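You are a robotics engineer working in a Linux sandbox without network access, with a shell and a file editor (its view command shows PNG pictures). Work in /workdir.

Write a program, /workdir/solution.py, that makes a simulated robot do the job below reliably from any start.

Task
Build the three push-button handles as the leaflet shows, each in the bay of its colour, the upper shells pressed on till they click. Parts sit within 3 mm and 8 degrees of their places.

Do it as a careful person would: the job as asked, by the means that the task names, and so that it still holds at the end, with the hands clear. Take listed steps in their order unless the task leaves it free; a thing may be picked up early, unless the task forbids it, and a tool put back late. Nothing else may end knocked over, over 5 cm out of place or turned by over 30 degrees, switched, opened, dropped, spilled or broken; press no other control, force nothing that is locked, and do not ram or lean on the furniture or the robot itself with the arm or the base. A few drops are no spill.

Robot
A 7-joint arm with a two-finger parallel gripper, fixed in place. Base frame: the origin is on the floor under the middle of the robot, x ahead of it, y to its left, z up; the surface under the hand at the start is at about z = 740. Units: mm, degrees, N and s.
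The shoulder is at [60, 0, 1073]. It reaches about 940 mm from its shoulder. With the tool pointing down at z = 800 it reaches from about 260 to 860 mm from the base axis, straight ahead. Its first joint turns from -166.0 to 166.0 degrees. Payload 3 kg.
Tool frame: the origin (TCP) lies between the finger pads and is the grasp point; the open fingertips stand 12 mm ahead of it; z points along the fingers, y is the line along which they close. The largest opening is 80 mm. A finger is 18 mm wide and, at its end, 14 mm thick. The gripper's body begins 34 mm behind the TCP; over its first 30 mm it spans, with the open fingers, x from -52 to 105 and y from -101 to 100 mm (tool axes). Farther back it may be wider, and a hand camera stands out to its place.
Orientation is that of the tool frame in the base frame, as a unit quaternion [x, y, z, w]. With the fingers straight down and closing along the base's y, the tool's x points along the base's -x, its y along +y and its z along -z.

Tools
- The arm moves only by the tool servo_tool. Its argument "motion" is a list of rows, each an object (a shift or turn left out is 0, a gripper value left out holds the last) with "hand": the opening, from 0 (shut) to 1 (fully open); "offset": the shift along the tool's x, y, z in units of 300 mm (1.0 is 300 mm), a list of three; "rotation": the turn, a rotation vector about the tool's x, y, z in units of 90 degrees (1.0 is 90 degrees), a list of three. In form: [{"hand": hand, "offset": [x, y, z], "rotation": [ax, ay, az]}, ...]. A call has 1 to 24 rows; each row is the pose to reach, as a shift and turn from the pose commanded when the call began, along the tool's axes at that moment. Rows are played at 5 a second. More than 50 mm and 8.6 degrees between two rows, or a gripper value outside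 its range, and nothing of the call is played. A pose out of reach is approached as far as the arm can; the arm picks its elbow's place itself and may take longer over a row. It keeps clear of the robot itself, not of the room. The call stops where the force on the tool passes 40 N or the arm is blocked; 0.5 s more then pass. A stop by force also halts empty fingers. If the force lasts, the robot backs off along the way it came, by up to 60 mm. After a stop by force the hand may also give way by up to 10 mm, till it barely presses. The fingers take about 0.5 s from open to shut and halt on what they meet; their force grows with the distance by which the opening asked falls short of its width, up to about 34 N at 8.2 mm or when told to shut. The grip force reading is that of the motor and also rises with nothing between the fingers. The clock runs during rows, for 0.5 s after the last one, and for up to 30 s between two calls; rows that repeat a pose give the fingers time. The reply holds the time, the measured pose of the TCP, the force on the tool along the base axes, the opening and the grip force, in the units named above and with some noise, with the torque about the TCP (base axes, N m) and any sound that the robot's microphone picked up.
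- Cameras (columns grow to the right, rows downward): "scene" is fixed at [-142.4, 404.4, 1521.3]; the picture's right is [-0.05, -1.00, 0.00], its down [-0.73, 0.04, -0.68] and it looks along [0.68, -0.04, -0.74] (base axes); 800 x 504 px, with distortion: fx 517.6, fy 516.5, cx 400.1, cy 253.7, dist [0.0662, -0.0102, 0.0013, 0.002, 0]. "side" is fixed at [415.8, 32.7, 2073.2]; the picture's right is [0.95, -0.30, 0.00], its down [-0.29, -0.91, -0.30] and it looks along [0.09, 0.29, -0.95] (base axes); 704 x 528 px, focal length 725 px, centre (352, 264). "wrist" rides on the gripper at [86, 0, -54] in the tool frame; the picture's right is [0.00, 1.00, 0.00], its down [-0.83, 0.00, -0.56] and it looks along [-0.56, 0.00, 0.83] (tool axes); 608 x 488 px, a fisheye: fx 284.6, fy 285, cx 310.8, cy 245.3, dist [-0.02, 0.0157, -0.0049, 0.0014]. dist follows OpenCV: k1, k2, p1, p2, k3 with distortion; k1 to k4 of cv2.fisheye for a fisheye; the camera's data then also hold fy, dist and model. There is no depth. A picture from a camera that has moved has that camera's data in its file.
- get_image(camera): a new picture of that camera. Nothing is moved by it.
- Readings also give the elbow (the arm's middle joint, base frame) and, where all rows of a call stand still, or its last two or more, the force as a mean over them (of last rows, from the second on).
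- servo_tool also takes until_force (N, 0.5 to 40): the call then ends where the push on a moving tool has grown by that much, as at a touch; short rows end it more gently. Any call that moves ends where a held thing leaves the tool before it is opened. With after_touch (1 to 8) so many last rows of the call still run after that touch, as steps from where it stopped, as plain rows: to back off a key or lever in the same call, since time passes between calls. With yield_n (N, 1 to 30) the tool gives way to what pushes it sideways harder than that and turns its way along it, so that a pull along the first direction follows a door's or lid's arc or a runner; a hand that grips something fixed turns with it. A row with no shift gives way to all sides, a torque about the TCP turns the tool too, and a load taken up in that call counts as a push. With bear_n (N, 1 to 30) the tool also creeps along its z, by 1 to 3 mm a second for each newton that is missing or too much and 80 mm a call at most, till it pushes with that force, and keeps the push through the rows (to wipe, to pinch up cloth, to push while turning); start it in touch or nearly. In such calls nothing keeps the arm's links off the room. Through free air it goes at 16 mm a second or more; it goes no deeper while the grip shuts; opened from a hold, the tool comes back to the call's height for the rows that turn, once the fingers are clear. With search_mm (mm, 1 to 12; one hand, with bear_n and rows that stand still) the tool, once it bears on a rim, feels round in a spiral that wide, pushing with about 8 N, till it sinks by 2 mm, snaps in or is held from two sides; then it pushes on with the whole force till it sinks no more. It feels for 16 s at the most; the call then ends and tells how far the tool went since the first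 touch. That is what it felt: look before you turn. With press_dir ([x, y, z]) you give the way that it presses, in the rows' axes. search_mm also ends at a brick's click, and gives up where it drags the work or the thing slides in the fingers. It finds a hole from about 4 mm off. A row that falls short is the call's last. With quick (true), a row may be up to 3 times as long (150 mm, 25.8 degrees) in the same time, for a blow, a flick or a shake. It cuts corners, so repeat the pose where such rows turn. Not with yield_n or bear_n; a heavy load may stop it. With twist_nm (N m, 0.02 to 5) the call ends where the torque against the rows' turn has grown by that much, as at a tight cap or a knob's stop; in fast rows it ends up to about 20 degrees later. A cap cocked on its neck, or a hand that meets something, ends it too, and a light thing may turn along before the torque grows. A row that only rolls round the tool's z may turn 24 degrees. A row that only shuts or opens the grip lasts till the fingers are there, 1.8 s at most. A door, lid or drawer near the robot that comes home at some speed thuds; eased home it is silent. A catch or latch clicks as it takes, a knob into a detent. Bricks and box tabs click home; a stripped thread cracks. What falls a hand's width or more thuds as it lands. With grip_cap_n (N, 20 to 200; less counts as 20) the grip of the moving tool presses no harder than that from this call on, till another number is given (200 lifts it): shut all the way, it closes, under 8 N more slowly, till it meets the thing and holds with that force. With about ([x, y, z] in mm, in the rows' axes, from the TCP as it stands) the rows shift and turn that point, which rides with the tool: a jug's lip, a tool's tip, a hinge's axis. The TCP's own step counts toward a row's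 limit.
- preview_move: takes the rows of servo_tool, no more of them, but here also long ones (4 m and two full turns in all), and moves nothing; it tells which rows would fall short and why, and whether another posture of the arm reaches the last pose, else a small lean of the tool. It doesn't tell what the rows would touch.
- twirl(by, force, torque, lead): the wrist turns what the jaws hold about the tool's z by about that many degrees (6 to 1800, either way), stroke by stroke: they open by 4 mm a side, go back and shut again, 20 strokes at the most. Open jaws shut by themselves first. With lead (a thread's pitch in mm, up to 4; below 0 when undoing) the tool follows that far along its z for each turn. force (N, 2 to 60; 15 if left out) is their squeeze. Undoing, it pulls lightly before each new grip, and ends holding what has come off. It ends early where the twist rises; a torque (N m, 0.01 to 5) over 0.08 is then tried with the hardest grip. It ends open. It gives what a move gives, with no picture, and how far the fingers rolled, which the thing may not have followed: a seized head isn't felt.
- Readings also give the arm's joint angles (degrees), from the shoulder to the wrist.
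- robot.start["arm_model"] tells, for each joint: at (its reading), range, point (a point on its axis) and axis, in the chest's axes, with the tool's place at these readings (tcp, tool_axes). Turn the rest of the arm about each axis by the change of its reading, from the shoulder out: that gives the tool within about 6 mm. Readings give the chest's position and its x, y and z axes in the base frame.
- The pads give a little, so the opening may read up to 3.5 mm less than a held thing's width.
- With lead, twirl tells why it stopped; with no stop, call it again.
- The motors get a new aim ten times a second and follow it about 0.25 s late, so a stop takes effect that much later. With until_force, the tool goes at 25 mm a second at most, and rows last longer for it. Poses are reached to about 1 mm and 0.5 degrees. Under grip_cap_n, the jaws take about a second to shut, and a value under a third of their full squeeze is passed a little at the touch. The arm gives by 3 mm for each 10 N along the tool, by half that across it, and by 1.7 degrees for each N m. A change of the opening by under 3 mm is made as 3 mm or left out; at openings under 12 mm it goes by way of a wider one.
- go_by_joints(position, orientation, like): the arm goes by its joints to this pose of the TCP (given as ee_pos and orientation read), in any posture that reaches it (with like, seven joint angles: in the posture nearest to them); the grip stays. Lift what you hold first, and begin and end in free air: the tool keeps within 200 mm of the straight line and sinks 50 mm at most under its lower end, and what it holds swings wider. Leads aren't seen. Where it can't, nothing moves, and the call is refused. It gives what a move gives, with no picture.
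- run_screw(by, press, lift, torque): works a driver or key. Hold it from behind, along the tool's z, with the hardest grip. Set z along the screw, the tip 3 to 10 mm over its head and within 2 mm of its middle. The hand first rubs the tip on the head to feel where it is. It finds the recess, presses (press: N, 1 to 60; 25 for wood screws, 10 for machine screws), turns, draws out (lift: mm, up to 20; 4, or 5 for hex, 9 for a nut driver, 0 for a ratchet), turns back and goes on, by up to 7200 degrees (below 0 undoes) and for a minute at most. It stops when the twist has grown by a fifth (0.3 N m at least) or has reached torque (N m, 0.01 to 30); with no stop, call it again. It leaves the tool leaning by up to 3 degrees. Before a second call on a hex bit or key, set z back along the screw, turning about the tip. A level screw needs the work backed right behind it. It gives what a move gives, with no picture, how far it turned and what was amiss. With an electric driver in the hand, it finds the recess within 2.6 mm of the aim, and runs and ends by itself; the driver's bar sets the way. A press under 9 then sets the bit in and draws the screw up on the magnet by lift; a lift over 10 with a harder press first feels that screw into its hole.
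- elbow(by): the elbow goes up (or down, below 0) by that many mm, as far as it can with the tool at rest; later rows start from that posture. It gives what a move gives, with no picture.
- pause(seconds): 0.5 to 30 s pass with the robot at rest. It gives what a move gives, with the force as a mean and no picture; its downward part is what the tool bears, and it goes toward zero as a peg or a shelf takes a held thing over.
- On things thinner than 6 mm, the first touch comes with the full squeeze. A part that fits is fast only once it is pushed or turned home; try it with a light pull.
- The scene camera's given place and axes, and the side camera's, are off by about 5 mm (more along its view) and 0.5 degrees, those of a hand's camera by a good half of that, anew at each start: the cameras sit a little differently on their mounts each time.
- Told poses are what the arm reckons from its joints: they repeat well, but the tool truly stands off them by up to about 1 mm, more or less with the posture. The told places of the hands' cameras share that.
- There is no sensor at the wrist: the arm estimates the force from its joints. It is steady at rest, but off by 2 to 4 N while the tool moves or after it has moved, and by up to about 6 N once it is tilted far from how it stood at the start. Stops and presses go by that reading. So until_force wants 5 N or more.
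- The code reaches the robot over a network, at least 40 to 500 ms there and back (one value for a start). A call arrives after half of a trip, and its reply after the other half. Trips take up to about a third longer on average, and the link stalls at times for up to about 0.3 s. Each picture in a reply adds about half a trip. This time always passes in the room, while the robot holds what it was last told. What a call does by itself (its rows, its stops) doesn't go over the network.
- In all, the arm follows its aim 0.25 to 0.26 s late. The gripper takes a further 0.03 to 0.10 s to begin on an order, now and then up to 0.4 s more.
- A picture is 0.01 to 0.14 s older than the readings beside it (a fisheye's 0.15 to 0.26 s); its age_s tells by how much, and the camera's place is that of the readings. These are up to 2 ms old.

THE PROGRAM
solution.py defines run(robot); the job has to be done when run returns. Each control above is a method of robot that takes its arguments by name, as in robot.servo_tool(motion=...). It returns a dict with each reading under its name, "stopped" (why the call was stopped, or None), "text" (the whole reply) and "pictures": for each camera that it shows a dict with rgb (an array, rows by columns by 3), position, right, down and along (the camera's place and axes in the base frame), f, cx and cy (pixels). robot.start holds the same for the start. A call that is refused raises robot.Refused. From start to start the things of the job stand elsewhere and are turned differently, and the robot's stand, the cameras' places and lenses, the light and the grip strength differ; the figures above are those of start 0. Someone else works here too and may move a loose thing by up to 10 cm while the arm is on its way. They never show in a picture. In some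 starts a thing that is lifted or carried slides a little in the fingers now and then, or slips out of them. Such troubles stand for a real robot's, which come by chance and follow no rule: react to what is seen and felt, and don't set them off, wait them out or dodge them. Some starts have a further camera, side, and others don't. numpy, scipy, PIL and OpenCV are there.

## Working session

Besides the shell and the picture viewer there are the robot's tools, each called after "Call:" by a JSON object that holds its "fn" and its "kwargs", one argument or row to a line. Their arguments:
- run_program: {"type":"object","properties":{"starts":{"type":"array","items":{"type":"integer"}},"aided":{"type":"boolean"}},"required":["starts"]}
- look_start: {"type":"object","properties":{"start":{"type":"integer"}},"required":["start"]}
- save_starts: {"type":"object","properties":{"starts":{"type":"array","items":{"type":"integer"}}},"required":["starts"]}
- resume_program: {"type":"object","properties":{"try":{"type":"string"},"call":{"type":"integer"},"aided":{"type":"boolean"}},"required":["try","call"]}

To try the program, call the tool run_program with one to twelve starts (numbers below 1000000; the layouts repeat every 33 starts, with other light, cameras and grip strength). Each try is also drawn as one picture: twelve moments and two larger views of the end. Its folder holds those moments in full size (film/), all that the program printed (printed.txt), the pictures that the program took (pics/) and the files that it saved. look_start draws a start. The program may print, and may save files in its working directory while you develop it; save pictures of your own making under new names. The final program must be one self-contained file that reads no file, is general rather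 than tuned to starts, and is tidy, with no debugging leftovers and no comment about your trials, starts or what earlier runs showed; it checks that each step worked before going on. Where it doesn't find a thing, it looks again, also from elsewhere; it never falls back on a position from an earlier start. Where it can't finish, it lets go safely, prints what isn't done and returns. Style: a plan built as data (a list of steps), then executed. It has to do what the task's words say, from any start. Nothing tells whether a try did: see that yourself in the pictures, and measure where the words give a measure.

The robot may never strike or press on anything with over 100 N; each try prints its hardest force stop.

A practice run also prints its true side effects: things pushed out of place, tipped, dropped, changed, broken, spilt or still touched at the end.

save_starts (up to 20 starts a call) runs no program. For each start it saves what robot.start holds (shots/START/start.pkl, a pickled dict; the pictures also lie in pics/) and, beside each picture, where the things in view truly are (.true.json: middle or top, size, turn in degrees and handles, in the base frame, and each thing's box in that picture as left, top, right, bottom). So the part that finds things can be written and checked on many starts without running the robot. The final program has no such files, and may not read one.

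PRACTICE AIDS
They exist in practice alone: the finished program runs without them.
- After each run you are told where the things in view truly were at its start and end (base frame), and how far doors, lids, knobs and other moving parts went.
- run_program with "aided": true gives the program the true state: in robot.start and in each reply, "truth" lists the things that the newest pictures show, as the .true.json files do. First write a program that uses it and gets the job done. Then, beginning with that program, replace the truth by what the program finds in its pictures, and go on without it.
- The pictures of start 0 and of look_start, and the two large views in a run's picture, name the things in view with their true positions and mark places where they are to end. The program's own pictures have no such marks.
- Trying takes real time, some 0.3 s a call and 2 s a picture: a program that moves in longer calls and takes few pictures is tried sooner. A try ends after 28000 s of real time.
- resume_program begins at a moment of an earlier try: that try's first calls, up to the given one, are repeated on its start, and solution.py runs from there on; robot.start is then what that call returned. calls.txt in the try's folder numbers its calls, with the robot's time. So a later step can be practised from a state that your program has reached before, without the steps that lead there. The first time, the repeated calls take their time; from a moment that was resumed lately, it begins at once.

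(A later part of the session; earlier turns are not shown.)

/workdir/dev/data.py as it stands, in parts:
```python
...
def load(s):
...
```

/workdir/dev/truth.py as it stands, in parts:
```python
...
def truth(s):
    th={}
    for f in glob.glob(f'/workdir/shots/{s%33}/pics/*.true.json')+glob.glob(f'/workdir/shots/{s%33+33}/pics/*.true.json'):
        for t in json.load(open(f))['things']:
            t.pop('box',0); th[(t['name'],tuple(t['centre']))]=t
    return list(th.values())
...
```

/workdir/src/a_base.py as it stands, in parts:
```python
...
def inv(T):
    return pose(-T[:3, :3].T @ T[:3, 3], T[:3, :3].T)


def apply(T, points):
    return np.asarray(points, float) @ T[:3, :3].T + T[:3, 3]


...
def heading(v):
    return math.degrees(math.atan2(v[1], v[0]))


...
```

```bash
cd /workdir; cat src/m_job.py; cat dev/trace.py dev/rp.py dev/lib.py dev/build.sh dev/truth.py
```

```text
# ---------------------------------------------------------------- handling the parts

LIFT = 36.0


class Builder:
    """Takes the parts and puts them into their bays."""

    def __init__(self, robot):
        self.arm = Arm(robot)
        self.scout = Scout(self.arm)
        self.part = self.hold = self.width = None
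        self.clicked = set()

    def over(self, grasp):
        """The pose in free air from which the hand sets out for a grasp."""
        relief, points = self.scout.relief(), finger_points(grasp.opening)
        for height in (26, 34, 44, 56):
            tool = pose(height * way_out(grasp.tool)) @ grasp.tool
            if relief.clears(tool[None], points, 6, 8)[0]:
                break
        return tool

    def aim(self, part, seat):
        """Look at a part from close by until a grasp is settled on, and end above it; None if there is no grasp."""
        arm, scout = self.arm, self.scout
        grasp = choose_grasp(arm, scout.relief(part), part, seat)
        views = [scout.look_at(part.middle, near=grasp.tool if grasp else None)]
        for _ in range(3):
            if grasp:
                arm.set_gap(grasp.opening)
            view = scout.look(scout.relief(), [self.over(grasp)]) if grasp else None
            views.append(view or scout.look_at(part.middle, views))
            scout.confirm(part, views[-3:])
            grasp = choose_grasp(arm, scout.relief(part), part, seat)
            if grasp is None or (view and np.all(np.less(apart(self.over(grasp), arm.at), (20, 22)))):
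                return grasp
        arm.set_gap(grasp.opening)
        arm.travel(scout.relief(), self.over(grasp))
        return grasp

    def take(self, part, grasp):
        """Close the fingers on a part and lift it."""
        arm, start = self.arm, self.over(grasp)
        arm.line(start, gap=grasp.opening)
        if arm.line(pose(12 * way_out(grasp.tool)) @ grasp.tool, 6, until_force=8):
            arm.line(grasp.tool, 3, until_force=8)
        if apart(arm.at, grasp.tool)[0] > 2.5:
            arm.line(start, 12)
            raise Stuck("the fingers met something beside the part")
        arm.set_gap(grasp.width + 3, grasp.width - 2, 0, 0)
        if not grasp.width - 5 < arm.gap < (grasp.width + 1.5 if grasp.firm else grasp.opening):
            arm.set_gap(grasp.opening, grasp.opening)
            arm.line(start, 12)
            raise Stuck("the fingers did not close on the part as planned")
        off = apply(inv(grasp.tool), arm.at[:3, 3])
        self.part, self.hold, self.width = part, grasp.hold @ shift(off[0], 0, off[2]), min(arm.gap, grasp.width)
        self.scout.parts.remove(part)
        arm.rise(LIFT)
        self.check_grip()

    @property
    def holding(self):
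        return self.part is not None and self.arm.gap > self.width - 5.5

    def check_grip(self):
        """If the part has left the fingers, look for it and raise Stuck."""
        if self.part and not self.holding:
            part, point = self.let_go(), np.r_[self.arm.at[:2, 3], TABLE_LEVEL + 10]
            self.arm.rise(30)
            self.arm.set_gap(40)
            self.scout.lose(part, point)
            raise Stuck("the part slipped out of the fingers")

    def let_go(self):
        """Note that the fingers no longer hold their part."""
        part, self.part = self.part, None
        part.pose = self.arm.at @ inv(self.hold)
        self.scout.parts.append(part)
        return part

    def carry(self, goal):
        load = apply(inv(self.hold), self.part.kind.skin[::3])
        try:
            self.arm.travel(self.scout.relief(), goal, np.vstack([load, load - 6 * goal[2, :3]]))
        finally:
            self.check_grip()

    def see_hold(self, view):
        """Correct from a picture how the part sits between the pads, where it may have slid; tells if it could."""
        shape, views, down = self.part.kind.shape, [view.within(view.tool)], -view.tool[2, :3]
        fits = []
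        for slide in (0, 2.5, 5, 7.5, 10):
            T = adjust(views, shape, pose(slide * down) @ inv(self.hold), (5, 4, 3, 2, 2),
                       (0.7, 0.7, 1.0 if slide else 0.6), (0.5, 1.5, 0.5), slack=0.01)[0]
            fits.append((agreement(views, shape, T) - 0.06 * (slide > 0), T))
        seen, T = max(fits, key=lambda fit: fit[0])
        if seen > 0.35:
            self.hold = inv(T)
        return seen > 0.35

    def release(self, opening):
        self.arm.set_gap(self.width + 3, opening, opening)
        part = self.let_go()
        self.arm.rise(LIFT)
        return part

    def lay_down(self):
        """Lay the held part on a free place in easy reach, as nearly upright as the hand can turn it."""
        arm, scout, kind = self.arm, self.scout, self.part.kind
        relief, tool = scout.relief(), layings(kind, self.hold[None])[0][0]
        tool = pose(-apply(tool @ inv(self.hold), kind.shape.middle) * (1, 1, 0)) @ tool
        spots = grid(np.arange(-320, 131, 15), np.arange(-285, 286, 15), -PLATE).reshape(-1, 3)
        free = np.minimum(relief.free_radius(spots) - kind.shape.radius, 55)
        spots = apply(scout.jig, spots)
        reach = np.linalg.norm((spots - arm.kinematics.shoulder)[:, :2], axis=1)
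        merit = free / 10 - np.linalg.norm(spots - arm.at[:3, 3], axis=1) / 150 - np.maximum(np.abs(reach - 530) - 70, 0) / 25
        best = np.argsort(-merit)[:40:2]
        tools = np.array([pose(spots[k]) @ turn(Z, yaw) @ tool for k in best for yaw in range(0, 360, 30)])
        opening = min(breadth(kind, self.hold[None])[0] + 12, 80)
        score = room(arm, relief, shift(0, 0, 1) @ tools, self.width, opening) + np.repeat(merit[best], 12)
        score += 0.1 * np.einsum("nij,ij->n", tools[:, :3, :3], arm.at[:3, :3])
        if not np.isfinite(score.max()):
            raise Stuck("no free place to lay a part down")
        goal = tools[score.argmax()]
        self.carry(shift(0, 0, LIFT) @ goal)
        if arm.line(shift(0, 0, 12) @ goal, 6, until_force=8):
            arm.line(shift(0, 0, -1) @ goal, 2, until_force=6)
        self.check_grip()
        part = self.release(opening)
        levelled = nearest_rest(kind, part.pose)[2]
        part.pose = shift(0, 0, spots[0, 2] - apply(levelled, kind.shape.corners)[:, 2].min()) @ levelled

    def sink(self, goal, stages):
        """Lower the hand to a goal, feeling for the way where the part meets a rim; tells whether it got there.

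        stages: shifts from the goal, each with the height down to which it is kept.
        """
        arm, near = self.arm, 2.3 if self.part.kind.name in ("socket", "upper") else 4.0

        def height():
            return arm.at[2, 3] - goal[2, 3]

        for aside, level in stages:
            for attempt in range(4):
                if height() < max(level + 1, near) or not self.holding:
                    break
                if attempt == 3:
                    return False
                aim = pose(aside) @ goal
                arm.line(shift(0, 0, height() + 0.3) @ aim, 2, until_force=6)
                arm.line(shift(0, 0, level) @ aim, 2, until_force=6)
                if height() >= max(level + 1, near) and self.holding:
                    arm.feel_round(3 if attempt < 2 else 4.5)
        return True

    def insert(self, bay):
        """Bring the held part over its bay, lower it into its seat, let go and check that it sits."""
        arm, scout, kind = self.arm, self.scout, self.part.kind
        relief = scout.relief()
        seat = seatings(arm, relief, kind, scout.seat(kind, bay), self.hold[None], np.array([self.width]))[0][0]
        depth = -relief.above(apply(seat, kind.skin), 2).min()
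        stages = scout.lead_in(kind, bay) + [(np.zeros(3), -1.5)]
        arrived = False
        for _ in range(2):
            self.carry(shift(0, 0, depth + 14) @ seat @ self.hold)
            view = arm.picture()
            self.check_grip()
            if not self.see_hold(view):
                break
            goal = scout.register(view, [(kind.shape, view.tool @ inv(self.hold))]) @ seat @ self.hold
            arm.line(pose(stages[0][0] + (depth + 3) * Z) @ goal, 6, until_force=8)
            arrived = self.sink(goal, stages)
            if arrived:
                break
            arm.rise(depth + 10 - (arm.at - goal)[2, 3])
        if not arrived:
            self.lay_down()
            scout.inspect(bay)
            raise Stuck("the part would not go in")
        part = self.release(breadth(kind, self.hold[None])[0] + 5)
        part.bay, part.pose = bay, seat
        scout.inspect(bay, [arm.picture()])

    def move_off(self, part):
        """Take a part and lay it on a free place."""
        grasp = self.aim(part, None)
        if grasp is None:
            return self.make_room(part)
        self.take(part, grasp)
        self.lay_down()

    def make_room(self, part):
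        """Move off the nearest loose part that may keep the fingers from this one."""
        scout = self.scout
        for other in sorted(scout.parts, key=lambda other: np.linalg.norm(other.middle - part.middle)):
            near = np.linalg.norm(other.middle - part.middle) < other.kind.shape.radius + part.kind.shape.radius + 45
            if near and other is not part and not other.bay and choose_grasp(self.arm, scout.relief(other), other, None):
                grasp = self.aim(other, None)
                if grasp:
                    self.take(other, grasp)
                    return self.lay_down()
        raise Stuck("there is no way to take the part")

    def in_the_way(self, bays, but=None):
        """The topmost loose part that lies in these bays or in the fingers' room beside them; None if none does."""
        back = inv(self.scout.jig)
        parts = [part for part in self.scout.parts if not part.bay and part is not but and any(
            (np.abs(apply(back @ part.pose, part.kind.skin)[:, :2] - (0, BAY_Y[bay])) < (48, 44)).all(1).any()
            for bay in bays)]
        return max(parts, key=lambda part: part.middle[2], default=None)

    def recover(self):
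        """Get the hand into free air and empty."""
        for _ in range(3):
            try:
                if self.arm.at[2, 3] < TABLE_LEVEL + 90:
                    self.arm.rise(30)
                self.check_grip()
                if self.part:
                    self.lay_down()
                return
            except Stuck as why:
                print(f"while getting the hand free: {why}")
        if self.part:
            self.arm.line(shift(0, 0, TABLE_LEVEL - self.arm.at[2, 3]) @ self.arm.aim, 5, until_force=6)
            self.release(min(self.width + 12, 80))

    # ------------------------------------------------------------ the steps of the plan

    def find_jig(self):
        self.scout.find_jig()

    def find_parts(self):
        self.scout.survey()

    def feel_height(self):
        self.scout.feel_height()

    def clear_jig(self):
        for _ in range(12):
            if not self.in_the_way(COLOURS):
                return
            self.move_off(self.in_the_way(COLOURS))
        raise Stuck("parts still lie on the jig")

    def fit(self, name, bay):
        """Put a part of this kind into a bay, after any part before it that is not in its seat."""
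        scout, kind = self.scout, KINDS[name]
        for earlier in list(KINDS)[:list(KINDS).index(name)][-1:]:
            self.fit(earlier, bay)
        for _ in range(8):
            if scout.seated(kind, bay):
                return
            loose = [part for part in scout.parts if part.kind is kind and not part.bay and part.colour in (None, bay)]
            if not loose:
                scout.survey()
                raise Stuck("the part is not to be seen")
            part = min(loose, key=lambda part: np.linalg.norm(part.middle - self.arm.at[:3, 3]))
            if self.in_the_way([bay], part):
                self.move_off(self.in_the_way([bay], part))
                continue
            grasp = self.aim(part, scout.seat(kind, bay))
            if grasp is None:
                self.make_room(part)
                continue
            self.take(part, grasp)
            if grasp.direct:
                self.insert(bay)
            else:
                self.lay_down()
        if not scout.seated(kind, bay):
            raise Stuck("the part could not be brought to lie so that it can be put in")

    def check(self, bay):
        """See that all that goes inside a handle sits right before it is shut."""
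        self.fit("button", bay)
        self.scout.inspect(bay)

    def press(self, bay):
        """Put a handle's upper shell on and press it with the shut fingers, beside the button, till it clicks."""
        arm, scout, kind = self.arm, self.scout, KINDS["upper"]
        clicks = arm.clicks
        self.fit("upper", bay)
        for x, force in ((-7, 27), (-7, 34), (-22, 32)):
            relief, top = scout.relief(), scout.seat(kind, bay) @ shift(x, 0, 15 + TIP)
            tools = np.array([top @ turn(Z, yaw) @ DOWN for yaw in (0, 180)])
            nearness = np.einsum("nij,ij->n", tools[:, :3, :3], arm.at[:3, :3])
            tool = tools[np.where(arm.reaches(relief, tools), nearness, -9).argmax()]
            arm.travel(relief, shift(0, 0, 18) @ tool)
            arm.set_gap(0, 0)
            arm.line(shift(0, 0, 8) @ tool, 4, until_force=7)
            low = not arm.reading["stopped"] and arm.line(shift(0, 0, 4) @ tool, 2, until_force=7)
            if low:
                arm.line(shift(0, 0, -20) @ tool, 1.1, until_force=force)
            arm.line(shift(0, 0, 30) @ tool, 12)
            if arm.clicks > clicks:
                self.clicked.add(bay)
                return
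        upper = scout.seated(kind, bay)
        upper.bay = None
        self.move_off(upper)
        scout.inspect(bay)
        raise Stuck("the shell would not click home")

    def look_over(self):
        """See that each handle that has clicked is whole and in its bay."""
        for bay in sorted(self.clicked):
            upper = self.scout.seated(KINDS["upper"], bay)
            views = self.scout.look_round(upper.middle)
            if not self.scout.sits(upper, views) and not self.scout.sits(upper, self.scout.look_round(upper.middle, views, 4)[-2:]):
                print(f"the {bay} handle has clicked but does not look right")

    def park(self):
        self.arm.rise(90)
        self.arm.set_gap(80)


# ---------------------------------------------------------------- the plan

TRIES = 6
PLAN = [("find the jig", Builder.find_jig, ()),
        ("find the parts", Builder.find_parts, ()),
        ("feel the height of the jig", Builder.feel_height, ()),
        ("clear the jig", Builder.clear_jig, ())]
PLAN += [(f"fit the {name} in the {bay} bay", Builder.fit, (name, bay))
         for name in ("lower", "socket", "catch", "button") for bay in COLOURS]
PLAN += [(f"check the {bay} bay", Builder.check, (bay,)) for bay in COLOURS]
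PLAN += [(f"put on and press the {bay} upper shell", Builder.press, (bay,)) for bay in COLOURS]
PLAN += [("look the handles over", Builder.look_over, ()),
         ("take the hand away", Builder.park, ())]


def run(robot):
    builder = Builder(robot)
    for name, action, arguments in PLAN:
        for _ in range(TRIES):
            try:
                action(builder, *arguments)
                break
            except (Stuck, robot.Refused) as why:
                print(f"{name}: {why}")
                builder.recover()
        else:
            print(f"gave up: {name}")
            if builder.arm.mount is None:
                break
    for bay in COLOURS:
        print(f"the {bay} handle is {'done' if bay in builder.clicked else 'NOT done'}")

# ---- development tracing
import pickle, time as _time, traceback
_LOG=[]; _f=open('trace.txt','w'); _N=[0]; _ROBOT=[None]
np.set_printoptions(precision=2,suppress=True,linewidth=200)
def _say(*a): print('[%d]'%_N[0],*a,file=_f,flush=True)
def _p(T,J=None):
    if J is not None: T=inv(J)@T
    return '%s yaw %.1f tilt %.1f'%(T[:3,3],heading(T[:3,0]),np.degrees(np.arccos(np.clip(T[2,2],-1,1))))
class _Spy:
    def __init__(s,r): s.r=r; s.start=r.start; s.Refused=r.Refused
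    def __getattr__(s,name):
        def call(**k):
            try: out=getattr(s.r,name)(**k)
            except s.Refused as e:
                _say('REFUSED',name,e); _LOG.append((name,k,str(e))); raise
            _N[0]+=1
            lite={q:v for q,v in out.items() if q!='pictures'}
            if out.get('pictures'):
                lite['pictures']={c:{q:v for q,v in p.items() if q!='rgb'} for c,p in out['pictures'].items()}
                for c,p in out['pictures'].items(): p['call']=_N[0]
            _LOG.append((name,k,lite))
            odd=[l[:60] for l in out.get('text','').split('\n') if l and l.split(':')[0] not in ('time_s','ee_pos','orientation','wrist_force','mean force','moment','finger_gap','gripper_force','joint angles','elbow','chest position','chest axes','stopped','stops so far') and not l.startswith(('joints allow','stopped','truth'))]
            if name!='get_image' and (out.get('stopped') or odd): _say('   ',name,'stop:',str(out.get('stopped')).split(';')[0].replace('the force on the tool changed by as much as was asked','touch')[:70],odd,'z %.1f'%(out['ee_pos'][2]-(_B[0].scout.jig[2,3] if _B[0].scout.jig is not None else 0)),'F',out['wrist_force'],'gap',out['finger_gap'])
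            return out
        return call
_vi=View.__init__
def _view_init(s,picture,*a,**k): _vi(s,picture,*a,**k); s.call=picture.get('call',0)
View.__init__=_view_init
_EV=[]
def _wrap(owner,name,show,before=None):
    old=owner[name] if isinstance(owner,dict) else getattr(owner,name)
    def new(*a,**k):
        t=_time.process_time(); pre=before(*a,**k) if before else None
        out=old(*a,**k); text=show(out,pre,*a,**k)
        if text is not None: _say(name,text,'(%.1fs)'%(_time.process_time()-t))
        return out
    if isinstance(owner,dict): owner[name]=new
    else: setattr(owner,name,new)
_B=[None]
def _state():
    sc=_B[0].scout
    return dict(jig=sc.jig,mount=_B[0].arm.mount,cast=_B[0].arm.cast,boards=[(BOARDS.index(b),T) for b,T in sc.boards],parts=[(p.kind.name,p.colour,p.pose,p.bay) for p in sc.parts])
def _ev(kind,**k): _EV.append(dict(_state(),event=kind,call=_N[0],**k))
def _s_ident(o,pre,kinds,colour,evidence,point,levels,radius,seeds=(),*a,**k):
    _ev('identify',kinds=[q.name for q in kinds],colour=colour,views=[e.view.call for e in evidence],point=point,levels=levels,radius=radius,seeds=seeds,found=(o.kind.name,o.pose))
    return '%s %s %s mid %s r %.0f e %.2f/%.2f p %.2f b %.0f %s views %s'%('CLEAR' if o.clear else 'fair' if o.fair else 'POOR',colour,o.kind.name,apply(o.pose,o.kind.shape.middle).round(1),o.rating,o.edges,o.latest,o.paint,o.brass,_p(o.pose).split(']')[1],[e.view.call for e in evidence])
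_wrap(globals(),'identify',_s_ident)
def _s_grasp(g,pre,arm,relief,part,seat):
    _ev('grasp',part=(part.kind.name,part.colour,part.pose),seat=seat,at=arm.at)
    return None if 0 else 'NONE' if g is None else '%s direct %s firm %s w %.0f open %.0f lean %.0f roll %.0f yaw %.0f tip %s'%(part.kind.name,g.direct,g.firm,g.width,g.opening,lean(g.tool),np.degrees(np.arcsin(g.tool[2,1])),heading(g.tool[:3,0]),apply(g.hold,(0,0,TIP)))
_wrap(globals(),'choose_grasp',_s_grasp)
_wrap(Scout,'register',lambda o,pre,s,v,held=():'%s yaw %.2f'%(apply(inv(s.jig)@o@s.jig,(0,0,0)),heading(o[:3,0])) if held else None)
_wrap(Builder,'sink',lambda o,pre,s,goal,stages:'%s %s off %s calls %d'%(s.part.kind.name,o,s.scout.jig[:3,:3].T@(s.arm.at-goal)[:3,3],_N[0]-pre),lambda *a:_N[0])
def _s_measure(o,pre,s,part,views,*a,**k):
    bay=part.bay
    _ev('measure',part=(part.kind.name,part.colour,pre),bay=bay,views=[v.call for v in views],found=o)
    return '%s %s off %s agree %s'%(part.kind.name,bay,_p(o[0],s.jig@shift(0,BAY_Y[bay],0)@part.kind.seat),np.array(o[1:]))
_wrap(Scout,'measure',_s_measure,lambda s,part,*a,**k:part.pose)
def _s_hold(o,pre,s,view,*a,**k):
    _ev('hold',part=s.part.kind.name,before=pre,after=s.hold,views=[view.call])
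    D=inv(s.hold)@pre
    return '%s %s moved %s rot %s agree %.2f gap %.1f'%(s.part.kind.name,o,apply(inv(s.hold),s.part.kind.shape.middle)-apply(inv(pre),s.part.kind.shape.middle),np.degrees(rotvec(D)),agreement([view.within(view.tool)],s.part.kind.shape,inv(s.hold)),s.arm.gap)
_wrap(Builder,'see_hold',_s_hold,lambda s,*a,**k:s.hold)
_wrap(Builder,'take',lambda o,pre,s,part,g:'gap %.1f'%s.arm.gap)
_wrap(Builder,'let_go',lambda o,pre,s:'%s at %s F %s'%(o.kind.name,_p(o.pose,s.scout.jig),s.arm.reading['wrist_force']))
_wrap(Scout,'lose',lambda o,pre,s,part,point:'%s at %s'%(part.kind.name,point))
_wrap(Scout,'feel_height',lambda o,pre,s:'%.2f'%(s.jig[2,3]-pre),lambda s:s.jig[2,3])
_wrap(Scout,'find_jig',lambda o,pre,s:_p(s.jig))
_wrap(Scout,'search',lambda o,pre,s,*a,**k:'known %d missing %s'%(len(s.parts),[(c,q.name) for c in COLOURS+(None,) for q in s.missing(c)]))
_bi=Builder.__init__
def _binit(s,r): _bi(s,r); _B[0]=s
Builder.__init__=_binit
def _step(name,action):
    def go(*a):
        _say('=====',name,'t=%.0f'%_B[0].arm.reading['time_s'])
        try: return action(*a)
        except Stuck as e:
            _say('STUCK',e); _N.append(1)
            if len(_N)>16: raise RuntimeError('too many')
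            raise
    return go
PLAN=[(n,_step(n,a),g) for n,a,g in PLAN]
_run=run
def run(robot):
    try: _run(_Spy(robot))
    except Exception: _say(traceback.format_exc()); raise
    finally:
        _say('end t=%.0f cpu %.0f'%(_B[0].arm.reading['time_s'],_time.process_time()))
        pickle.dump(({k:v for k,v in robot.start.items() if k!='pictures'},_LOG,_EV),open('trace.pkl','wb'))
from lib import *
class Run:
    def __init__(s,name):
        s.dir=sorted(glob.glob(f'/workdir/runs/{name}*'))[-1] if '_' in str(name) else sorted(glob.glob(f'/workdir/runs/*_start{name}'))[-1]
        s.start,log,s.ev=pickle.load(open(s.dir+'/trace.pkl','rb')); s.log=[None]+[l for l in log if not isinstance(l[2],str)]
        s.pics=sorted(glob.glob(s.dir+'/pics/*_wrist.png'),key=lambda f:int(f.split('/')[-1].split('_')[0]))[1:]
        s.calls=[i for i,l in enumerate(s.log) if l and l[0]=='get_image' and l[1]['camera']=='wrist']
        s.start['pictures']={'wrist':loadpic(s.dir+'/pics/000_wrist.png')}
        class R: start=s.start
        s.arm=Arm(R)
        s.number=int(s.dir.split('start')[1])
    def view(s,call,e):
        p=dict(s.log[call][2]['pictures']['wrist']); p['rgb']=cv2.imread(s.pics[s.calls.index(call)])[:,:,::-1].copy()
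        a=s.arm; a.mount=e['mount']; a.cast=e['cast']; a.reading=s.log[call-1][2]; v=View(p,a); v.call=call; return v
    def events(s,kind,call=None): return [e for e in s.ev if e['event']==kind and (call is None or e['call']==call)]
    def scout(s,e):
        class R: start=s.start
        arm=Arm(R); arm.mount=e['mount']; arm.cast=e['cast']; arm.reading=[l[2] for l in s.log[1:e['call']+1] if 'ee_pos' in l[2]][-1]
        sc=Scout(arm); sc.boards=[(BOARDS[k],T) for k,T in e['boards']]; sc.set_jig(e['jig'])
        for k,c,T,b in e['parts']:
            p=Part(KINDS[k],c,T); p.bay=b; sc.parts.append(p)
        return sc
def nearest(sc,name,T): return min((p for p in sc.parts if p.kind.name==name),key=lambda p:np.linalg.norm(p.pose[:3,3]-T[:3,3]))
import glob,pickle,json,sys,time
sys.path.insert(0,'/workdir/dev')
for _f in sorted(glob.glob('/workdir/src/*.py')):
    exec(compile(open(_f).read(),_f,'exec'))
np.set_printoptions(precision=2,suppress=True,linewidth=170)
def loadpic(path):
    p=json.load(open(path.replace('.png','.json'))); p['rgb']=cv2.imread(path)[:,:,::-1].copy(); return p
def overlay(v,items,centre=None,half=80,k=4,flip=True,dots=True):
    c=v.project(centre if centre is not None else apply(items[0][1],items[0][0].middle))
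    M=np.array([[k,0,k*(half-c[0])],[0,k,k*(half-c[1])]],float)
    if flip: M=np.array([[-k,0,k*(half+c[0])],[0,-k,k*(half+c[1])]],float)
    n=int(2*half*k)
    im=cv2.warpAffine(np.clip(v.image,0,255).astype(np.uint8)[:,:,::-1],M,(n,n),flags=cv2.INTER_CUBIC)
    if dots:
      for (sh,T),col in zip(items,itertools.cycle([(0,255,0),(255,0,255),(255,255,0)])):
        i,o=sh.seen(apply(inv(T),v.eye)); uv=v.project(apply(T,sh.points[i]))@M[:,:2].T+M[:,2]
        for q in uv:
            if np.abs(q).max()<1e4: cv2.circle(im,(int(q[0]*8),int(q[1]*8)),7,col,-1,cv2.LINE_AA,3)
    return im
def sheet(ims,cols,path='/workdir/v/a.png'):
    ims=list(ims)
    while len(ims)%cols: ims.append(np.zeros_like(ims[0]))
    cv2.imwrite(path,np.vstack([np.hstack(ims[i:i+cols]) for i in range(0,len(ims),cols)]))
#!/bin/bash
# usage: build.sh [extra files appended]
cd /workdir; cat src/*.py "$@" > solution.py; python3 -c "import ast;ast.parse(open('solution.py').read())" && wc -l solution.py
import json,glob,numpy as np
NAMES=('lower shell','upper shell','shaft socket','white catch','push button')
def truth(s):
    th={}
    for f in glob.glob(f'/workdir/shots/{s%33}/pics/*.true.json')+glob.glob(f'/workdir/shots/{s%33+33}/pics/*.true.json'):
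        for t in json.load(open(f))['things']:
            t.pop('box',0); th[(t['name'],tuple(t['centre']))]=t
    return list(th.values())
def parts(s): return [t for t in truth(s) if t['name'].endswith(NAMES)]
```

```bash
cd /workdir; sed -n 268,286p src/j_find.py; cat dev/t30.py dev/t29.py dev/t13.py dev/t25.py; ls runs | tail -20; du -sh runs; df -h . | tail -1
```

```text
    """

    def __init__(self, kind, colour, T, evidence, level=False, reaches=(6, 4, 3, 2, 2)):
        self.kind, self.colour, self.level = kind, colour, level
        degrees = (0.01, 0.01, 10) if level else 10
        self.pose, seen = adjust([e.view for e in evidence], kind.shape, T, reaches, 3, degrees)
        each = np.array([self.weigh(e, T) for e, T in zip(evidence, seen)])
        hits, length, paint, area, stray, self.brass = each.sum(0)
        self.latest = each[-1, 0] / (each[-1, 1] + 20)
        self.edges, self.paint = hits / (length + 20), paint / (area + 1)
        self.rating = hits - 0.3 * length + paint - stray
        self.rating += abs(self.rating) * (0.08 * level - 0.1 * (kind.is_shell and self.pose[2, 2] < 0.5))

    @property
    def true_pose(self):
        return shift(0, 0, -self.kind.seems) @ self.pose

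    @property
    def clear(self):
from rp import *
for n in ('013_start0','013_start3','013_start7','013_start16'):
    r=Run(n); e=r.events('identify')[0]; J=e['jig']; V=[r.view(c,e) for c in r.calls[7:22]]; V=[v for v in V if apply(inv(J),v.eye)[0]>-150]
    for hw in (210,):
        sh=Shape([box((0,1),(-hw,hw),(0,297))],step=6,skip=lambda p:p[:,0]>.5)
        T=adjust(V,sh,J@shift(198,0,-8)@turn(Y,30),(16,12,8,6,4,3,2,2),(20,20,20),5)[0]
        L=inv(J)@T; print(n,len(V),L[:3,3],L[:3,2],heading(L[:3,1])-90,agreement(V,sh,T))
r=Run('013_start0'); e=r.events('grasp',287)[0]; sc=r.scout(e); arm=sc.arm; arm.reading=r.log[292][2]; J=sc.jig
print((inv(J)@arm.at)[:3], arm.reading['joint angles'])
rel=sc.relief(nearest(sc,'socket',e['part'][2])); goal=tool_pose(r.log[294][2]); print((inv(J)@goal)[:3],r.log[294][0],r.log[294][2]['joint angles'])
pts=np.vstack([finger_points(35)[::3],BODY_SKIN])
for rise in (0,25,60,120):
    P,f=arm.kinematics.solve([shift(0,0,rise)@arm.at,shift(0,0,rise)@goal]); way=np.linspace(P[0],P[1],30); j,_,T=arm.kinematics.chain(way)
    print(rise,f,[rel.above(spread(T,pts),k).min(1).round()[::3] for k in (1,12)],arm.links_clear(rel,j,0).all())
from rp import *
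r=Run('013_start3'); K=r.arm.kinematics; J=r.ev[-1]['jig']
print(np.degrees(K.at)); print(K.axes); print(K.points); print(K.tool)
P,A,T=K.chain(np.radians([r.log[156][2]['joint angles']])); print(apply(inv(J),P[0])); print(A[0])
for c in (151,152): pass
log=pickle.load(open(r.dir+'/trace.pkl','rb'))[1]
for l in log:
    if isinstance(l[2],str): print(l[0],np.round(l[1].get('position')),np.round(l[1].get('like')),l[2])
def balls(q):
    P,A,T=K.chain(q[None]); P,A=P[0],A[0]; f=unit(P[3]-P[4]); return P,A,f
ims=[]
for s,cam in ((0,'scene'),(0,'side'),(4,'scene'),(27,'scene')):
    st=pickle.load(open(f'/workdir/shots/{s}/start.pkl','rb')); K=Kinematics(st); v=View(st['pictures'][cam]); im=np.ascontiguousarray(st['pictures'][cam]['rgb'][:,:,::-1])
    P,A=K.points,K.axes; side=A[5]*np.sign(A[5]@np.cross(Z,P[4]-P[0])); f=A[4]*np.sign(A[4]@(P[3]-P[4])); print(s,side@A[5],f@A[4])
    for back,off,rad in ((0,0,56),(0,78,55),(70,85,42),(140,55,50),(220,0,60)):
        c=P[4]+back*f+off*side; p=v.project(c); d=(c-v.eye)@v.pose[:3,2]; cv2.circle(im,(int(p[0]),int(p[1])),int(rad*v.focal[0]/d),(0,255,0),1)
    ims.append(cv2.resize(im,(700,450)))
sheet(ims,2)
from lib import *
t0=time.time()
for k,p in PINCHES.items(): print(k,len(p.poses))
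J,st,log=pickle.load(open('/workdir/runs/008_start3/log.pkl','rb'))
class R: start=st
arm=Arm(R)
ground=Relief(J).plus([apply(J,p) for p in FURNITURE]+JIG.placed(J))
base=J@shift(0,62,0)
for name,kind in KINDS.items():
    seated=[q for n in list(KINDS)[:list(KINDS).index(name)] for y in (0,-62) for q in KINDS[n].shape.placed(base@shift(0,y,0)@KINDS[n].seat)]
    rel=ground.plus(seated)
    for rest in kind.rests:
        part=Part(kind,None,J@shift(-180,20,-8)@turn(Z,40)@rest); t0=time.time()
        g=choose_grasp(arm,rel,part,base@kind.seat)
        if g is None: print(name,'none'); continue
        i=np.abs(PINCHES[name].poses-g.hold).sum((1,2)).argmin()
        s=f'{name} tilt {np.degrees(np.arccos(rest[2,2])):.0f} {time.time()-t0:.1f}s direct {g.direct} firm {g.firm} w {g.width} open {g.opening:.0f} worth {PINCHES[name].worth[i]:.2f} lean {lean(g.tool):.0f} tip {apply(g.hold,(0,0,TIP))}'
        if g.direct: s+=' seatlean %.0f'%lean(seatings(arm,rel,kind,base@kind.seat,g.hold[None],np.array([g.width]))[0][0]@g.hold)
        else:
            T,m=layings(kind,g.hold[None]); s+=' lay lean %.0f tilt %.0f'%(lean(T[0]),np.degrees(np.arccos((T[0]@inv(g.hold))[2,2])))
        print(s)
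from rp import *
ims=[]
for n in sys.argv[1:]:
    r=Run(n); e=r.events('identify')[0]; V=[r.view(c,e) for c in r.calls[7:] if c<=e['call']]
    P=grid(np.arange(330,-400,-1.5),np.arange(500,-450,-1.5),-8); W=apply(e['jig'],P); best=np.zeros(P.shape[:2]); im=np.zeros(P.shape[:2]+(3,),np.float32)
    for v in V:
        px=v.project(W); w=v.shows(px)/np.linalg.norm(W-v.eye,axis=-1); m=w>best; best[m]=w[m]; im[m]=v.sample(px)[m]
    im=np.ascontiguousarray(im[:,:,::-1]).astype(np.uint8); f=lambda x,y:(int((500-y)/1.5),int((330-x)/1.5))
    cv2.line(im,f(195,-214),f(195,214),(0,255,0),1); cv2.line(im,f(195,352),f(195,500),(0,255,0),1); cv2.rectangle(im,f(117,355),f(-92,487),(0,255,0),1); cv2.line(im,f(-390,-425),f(330,-425),(0,255,0),1)
    ims.append(im)
sheet(ims,2)
003_start4
004_start4
005_start4
006_start16
007_start16
008_start26
008_start3
008_start5
008_start7
009_start38
010_start0
011_start0
012_start0
013_start0
013_start16
013_start3
013_start7
650M	runs
/dev/vda        252G  2.3G   79G   3% /
```

```bash
cd /workdir; cat > dev/t31.py <<'E'
from lib import *
from truth import *
jigs=pickle.load(open('/workdir/dev/jigs.pkl','rb'))
for s in range(33):
    J=jigs[s] if not isinstance(jigs[s],tuple) else jigs[s][0]
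    out=[]
    for t in truth(s):
        if 'leaflet' in t['name']:
            out.append((apply(inv(J),t['centre']).round(0).tolist(),t.get('size'),round((t.get('yaw',t.get('turn',0))-heading(J[:3,0])+180)%360-180)))
    print(s,out[:2])
print([t for t in truth(7) if 'leaflet' in t['name']])
print(sorted({t['name'] for s in range(33) for t in truth(s)}))
E
python3 dev/t31.py
```

```text
0 []
1 []
2 []
3 []
4 []
5 []
6 []
7 []
8 []
9 []
10 []
11 []
12 []
13 []
14 []
15 []
16 []
17 []
18 []
19 []
20 []
21 []
22 []
23 []
24 []
25 []
26 []
27 []
28 []
29 []
30 []
31 []
32 []
[]
['black push button', 'button board', 'metal shaft socket', 'red lower shell', 'red upper shell', 'shell board', 'silver top cap', 'teal lower shell', 'teal upper shell', 'white catch', 'yellow lower shell', 'yellow upper shell']
```

```bash
cd /workdir; export OMP_NUM_THREADS=1 OPENBLAS_NUM_THREADS=1; python3 dev/t25.py 013_start0 013_start3 013_start7 013_start16
```

```text
(no output)
```

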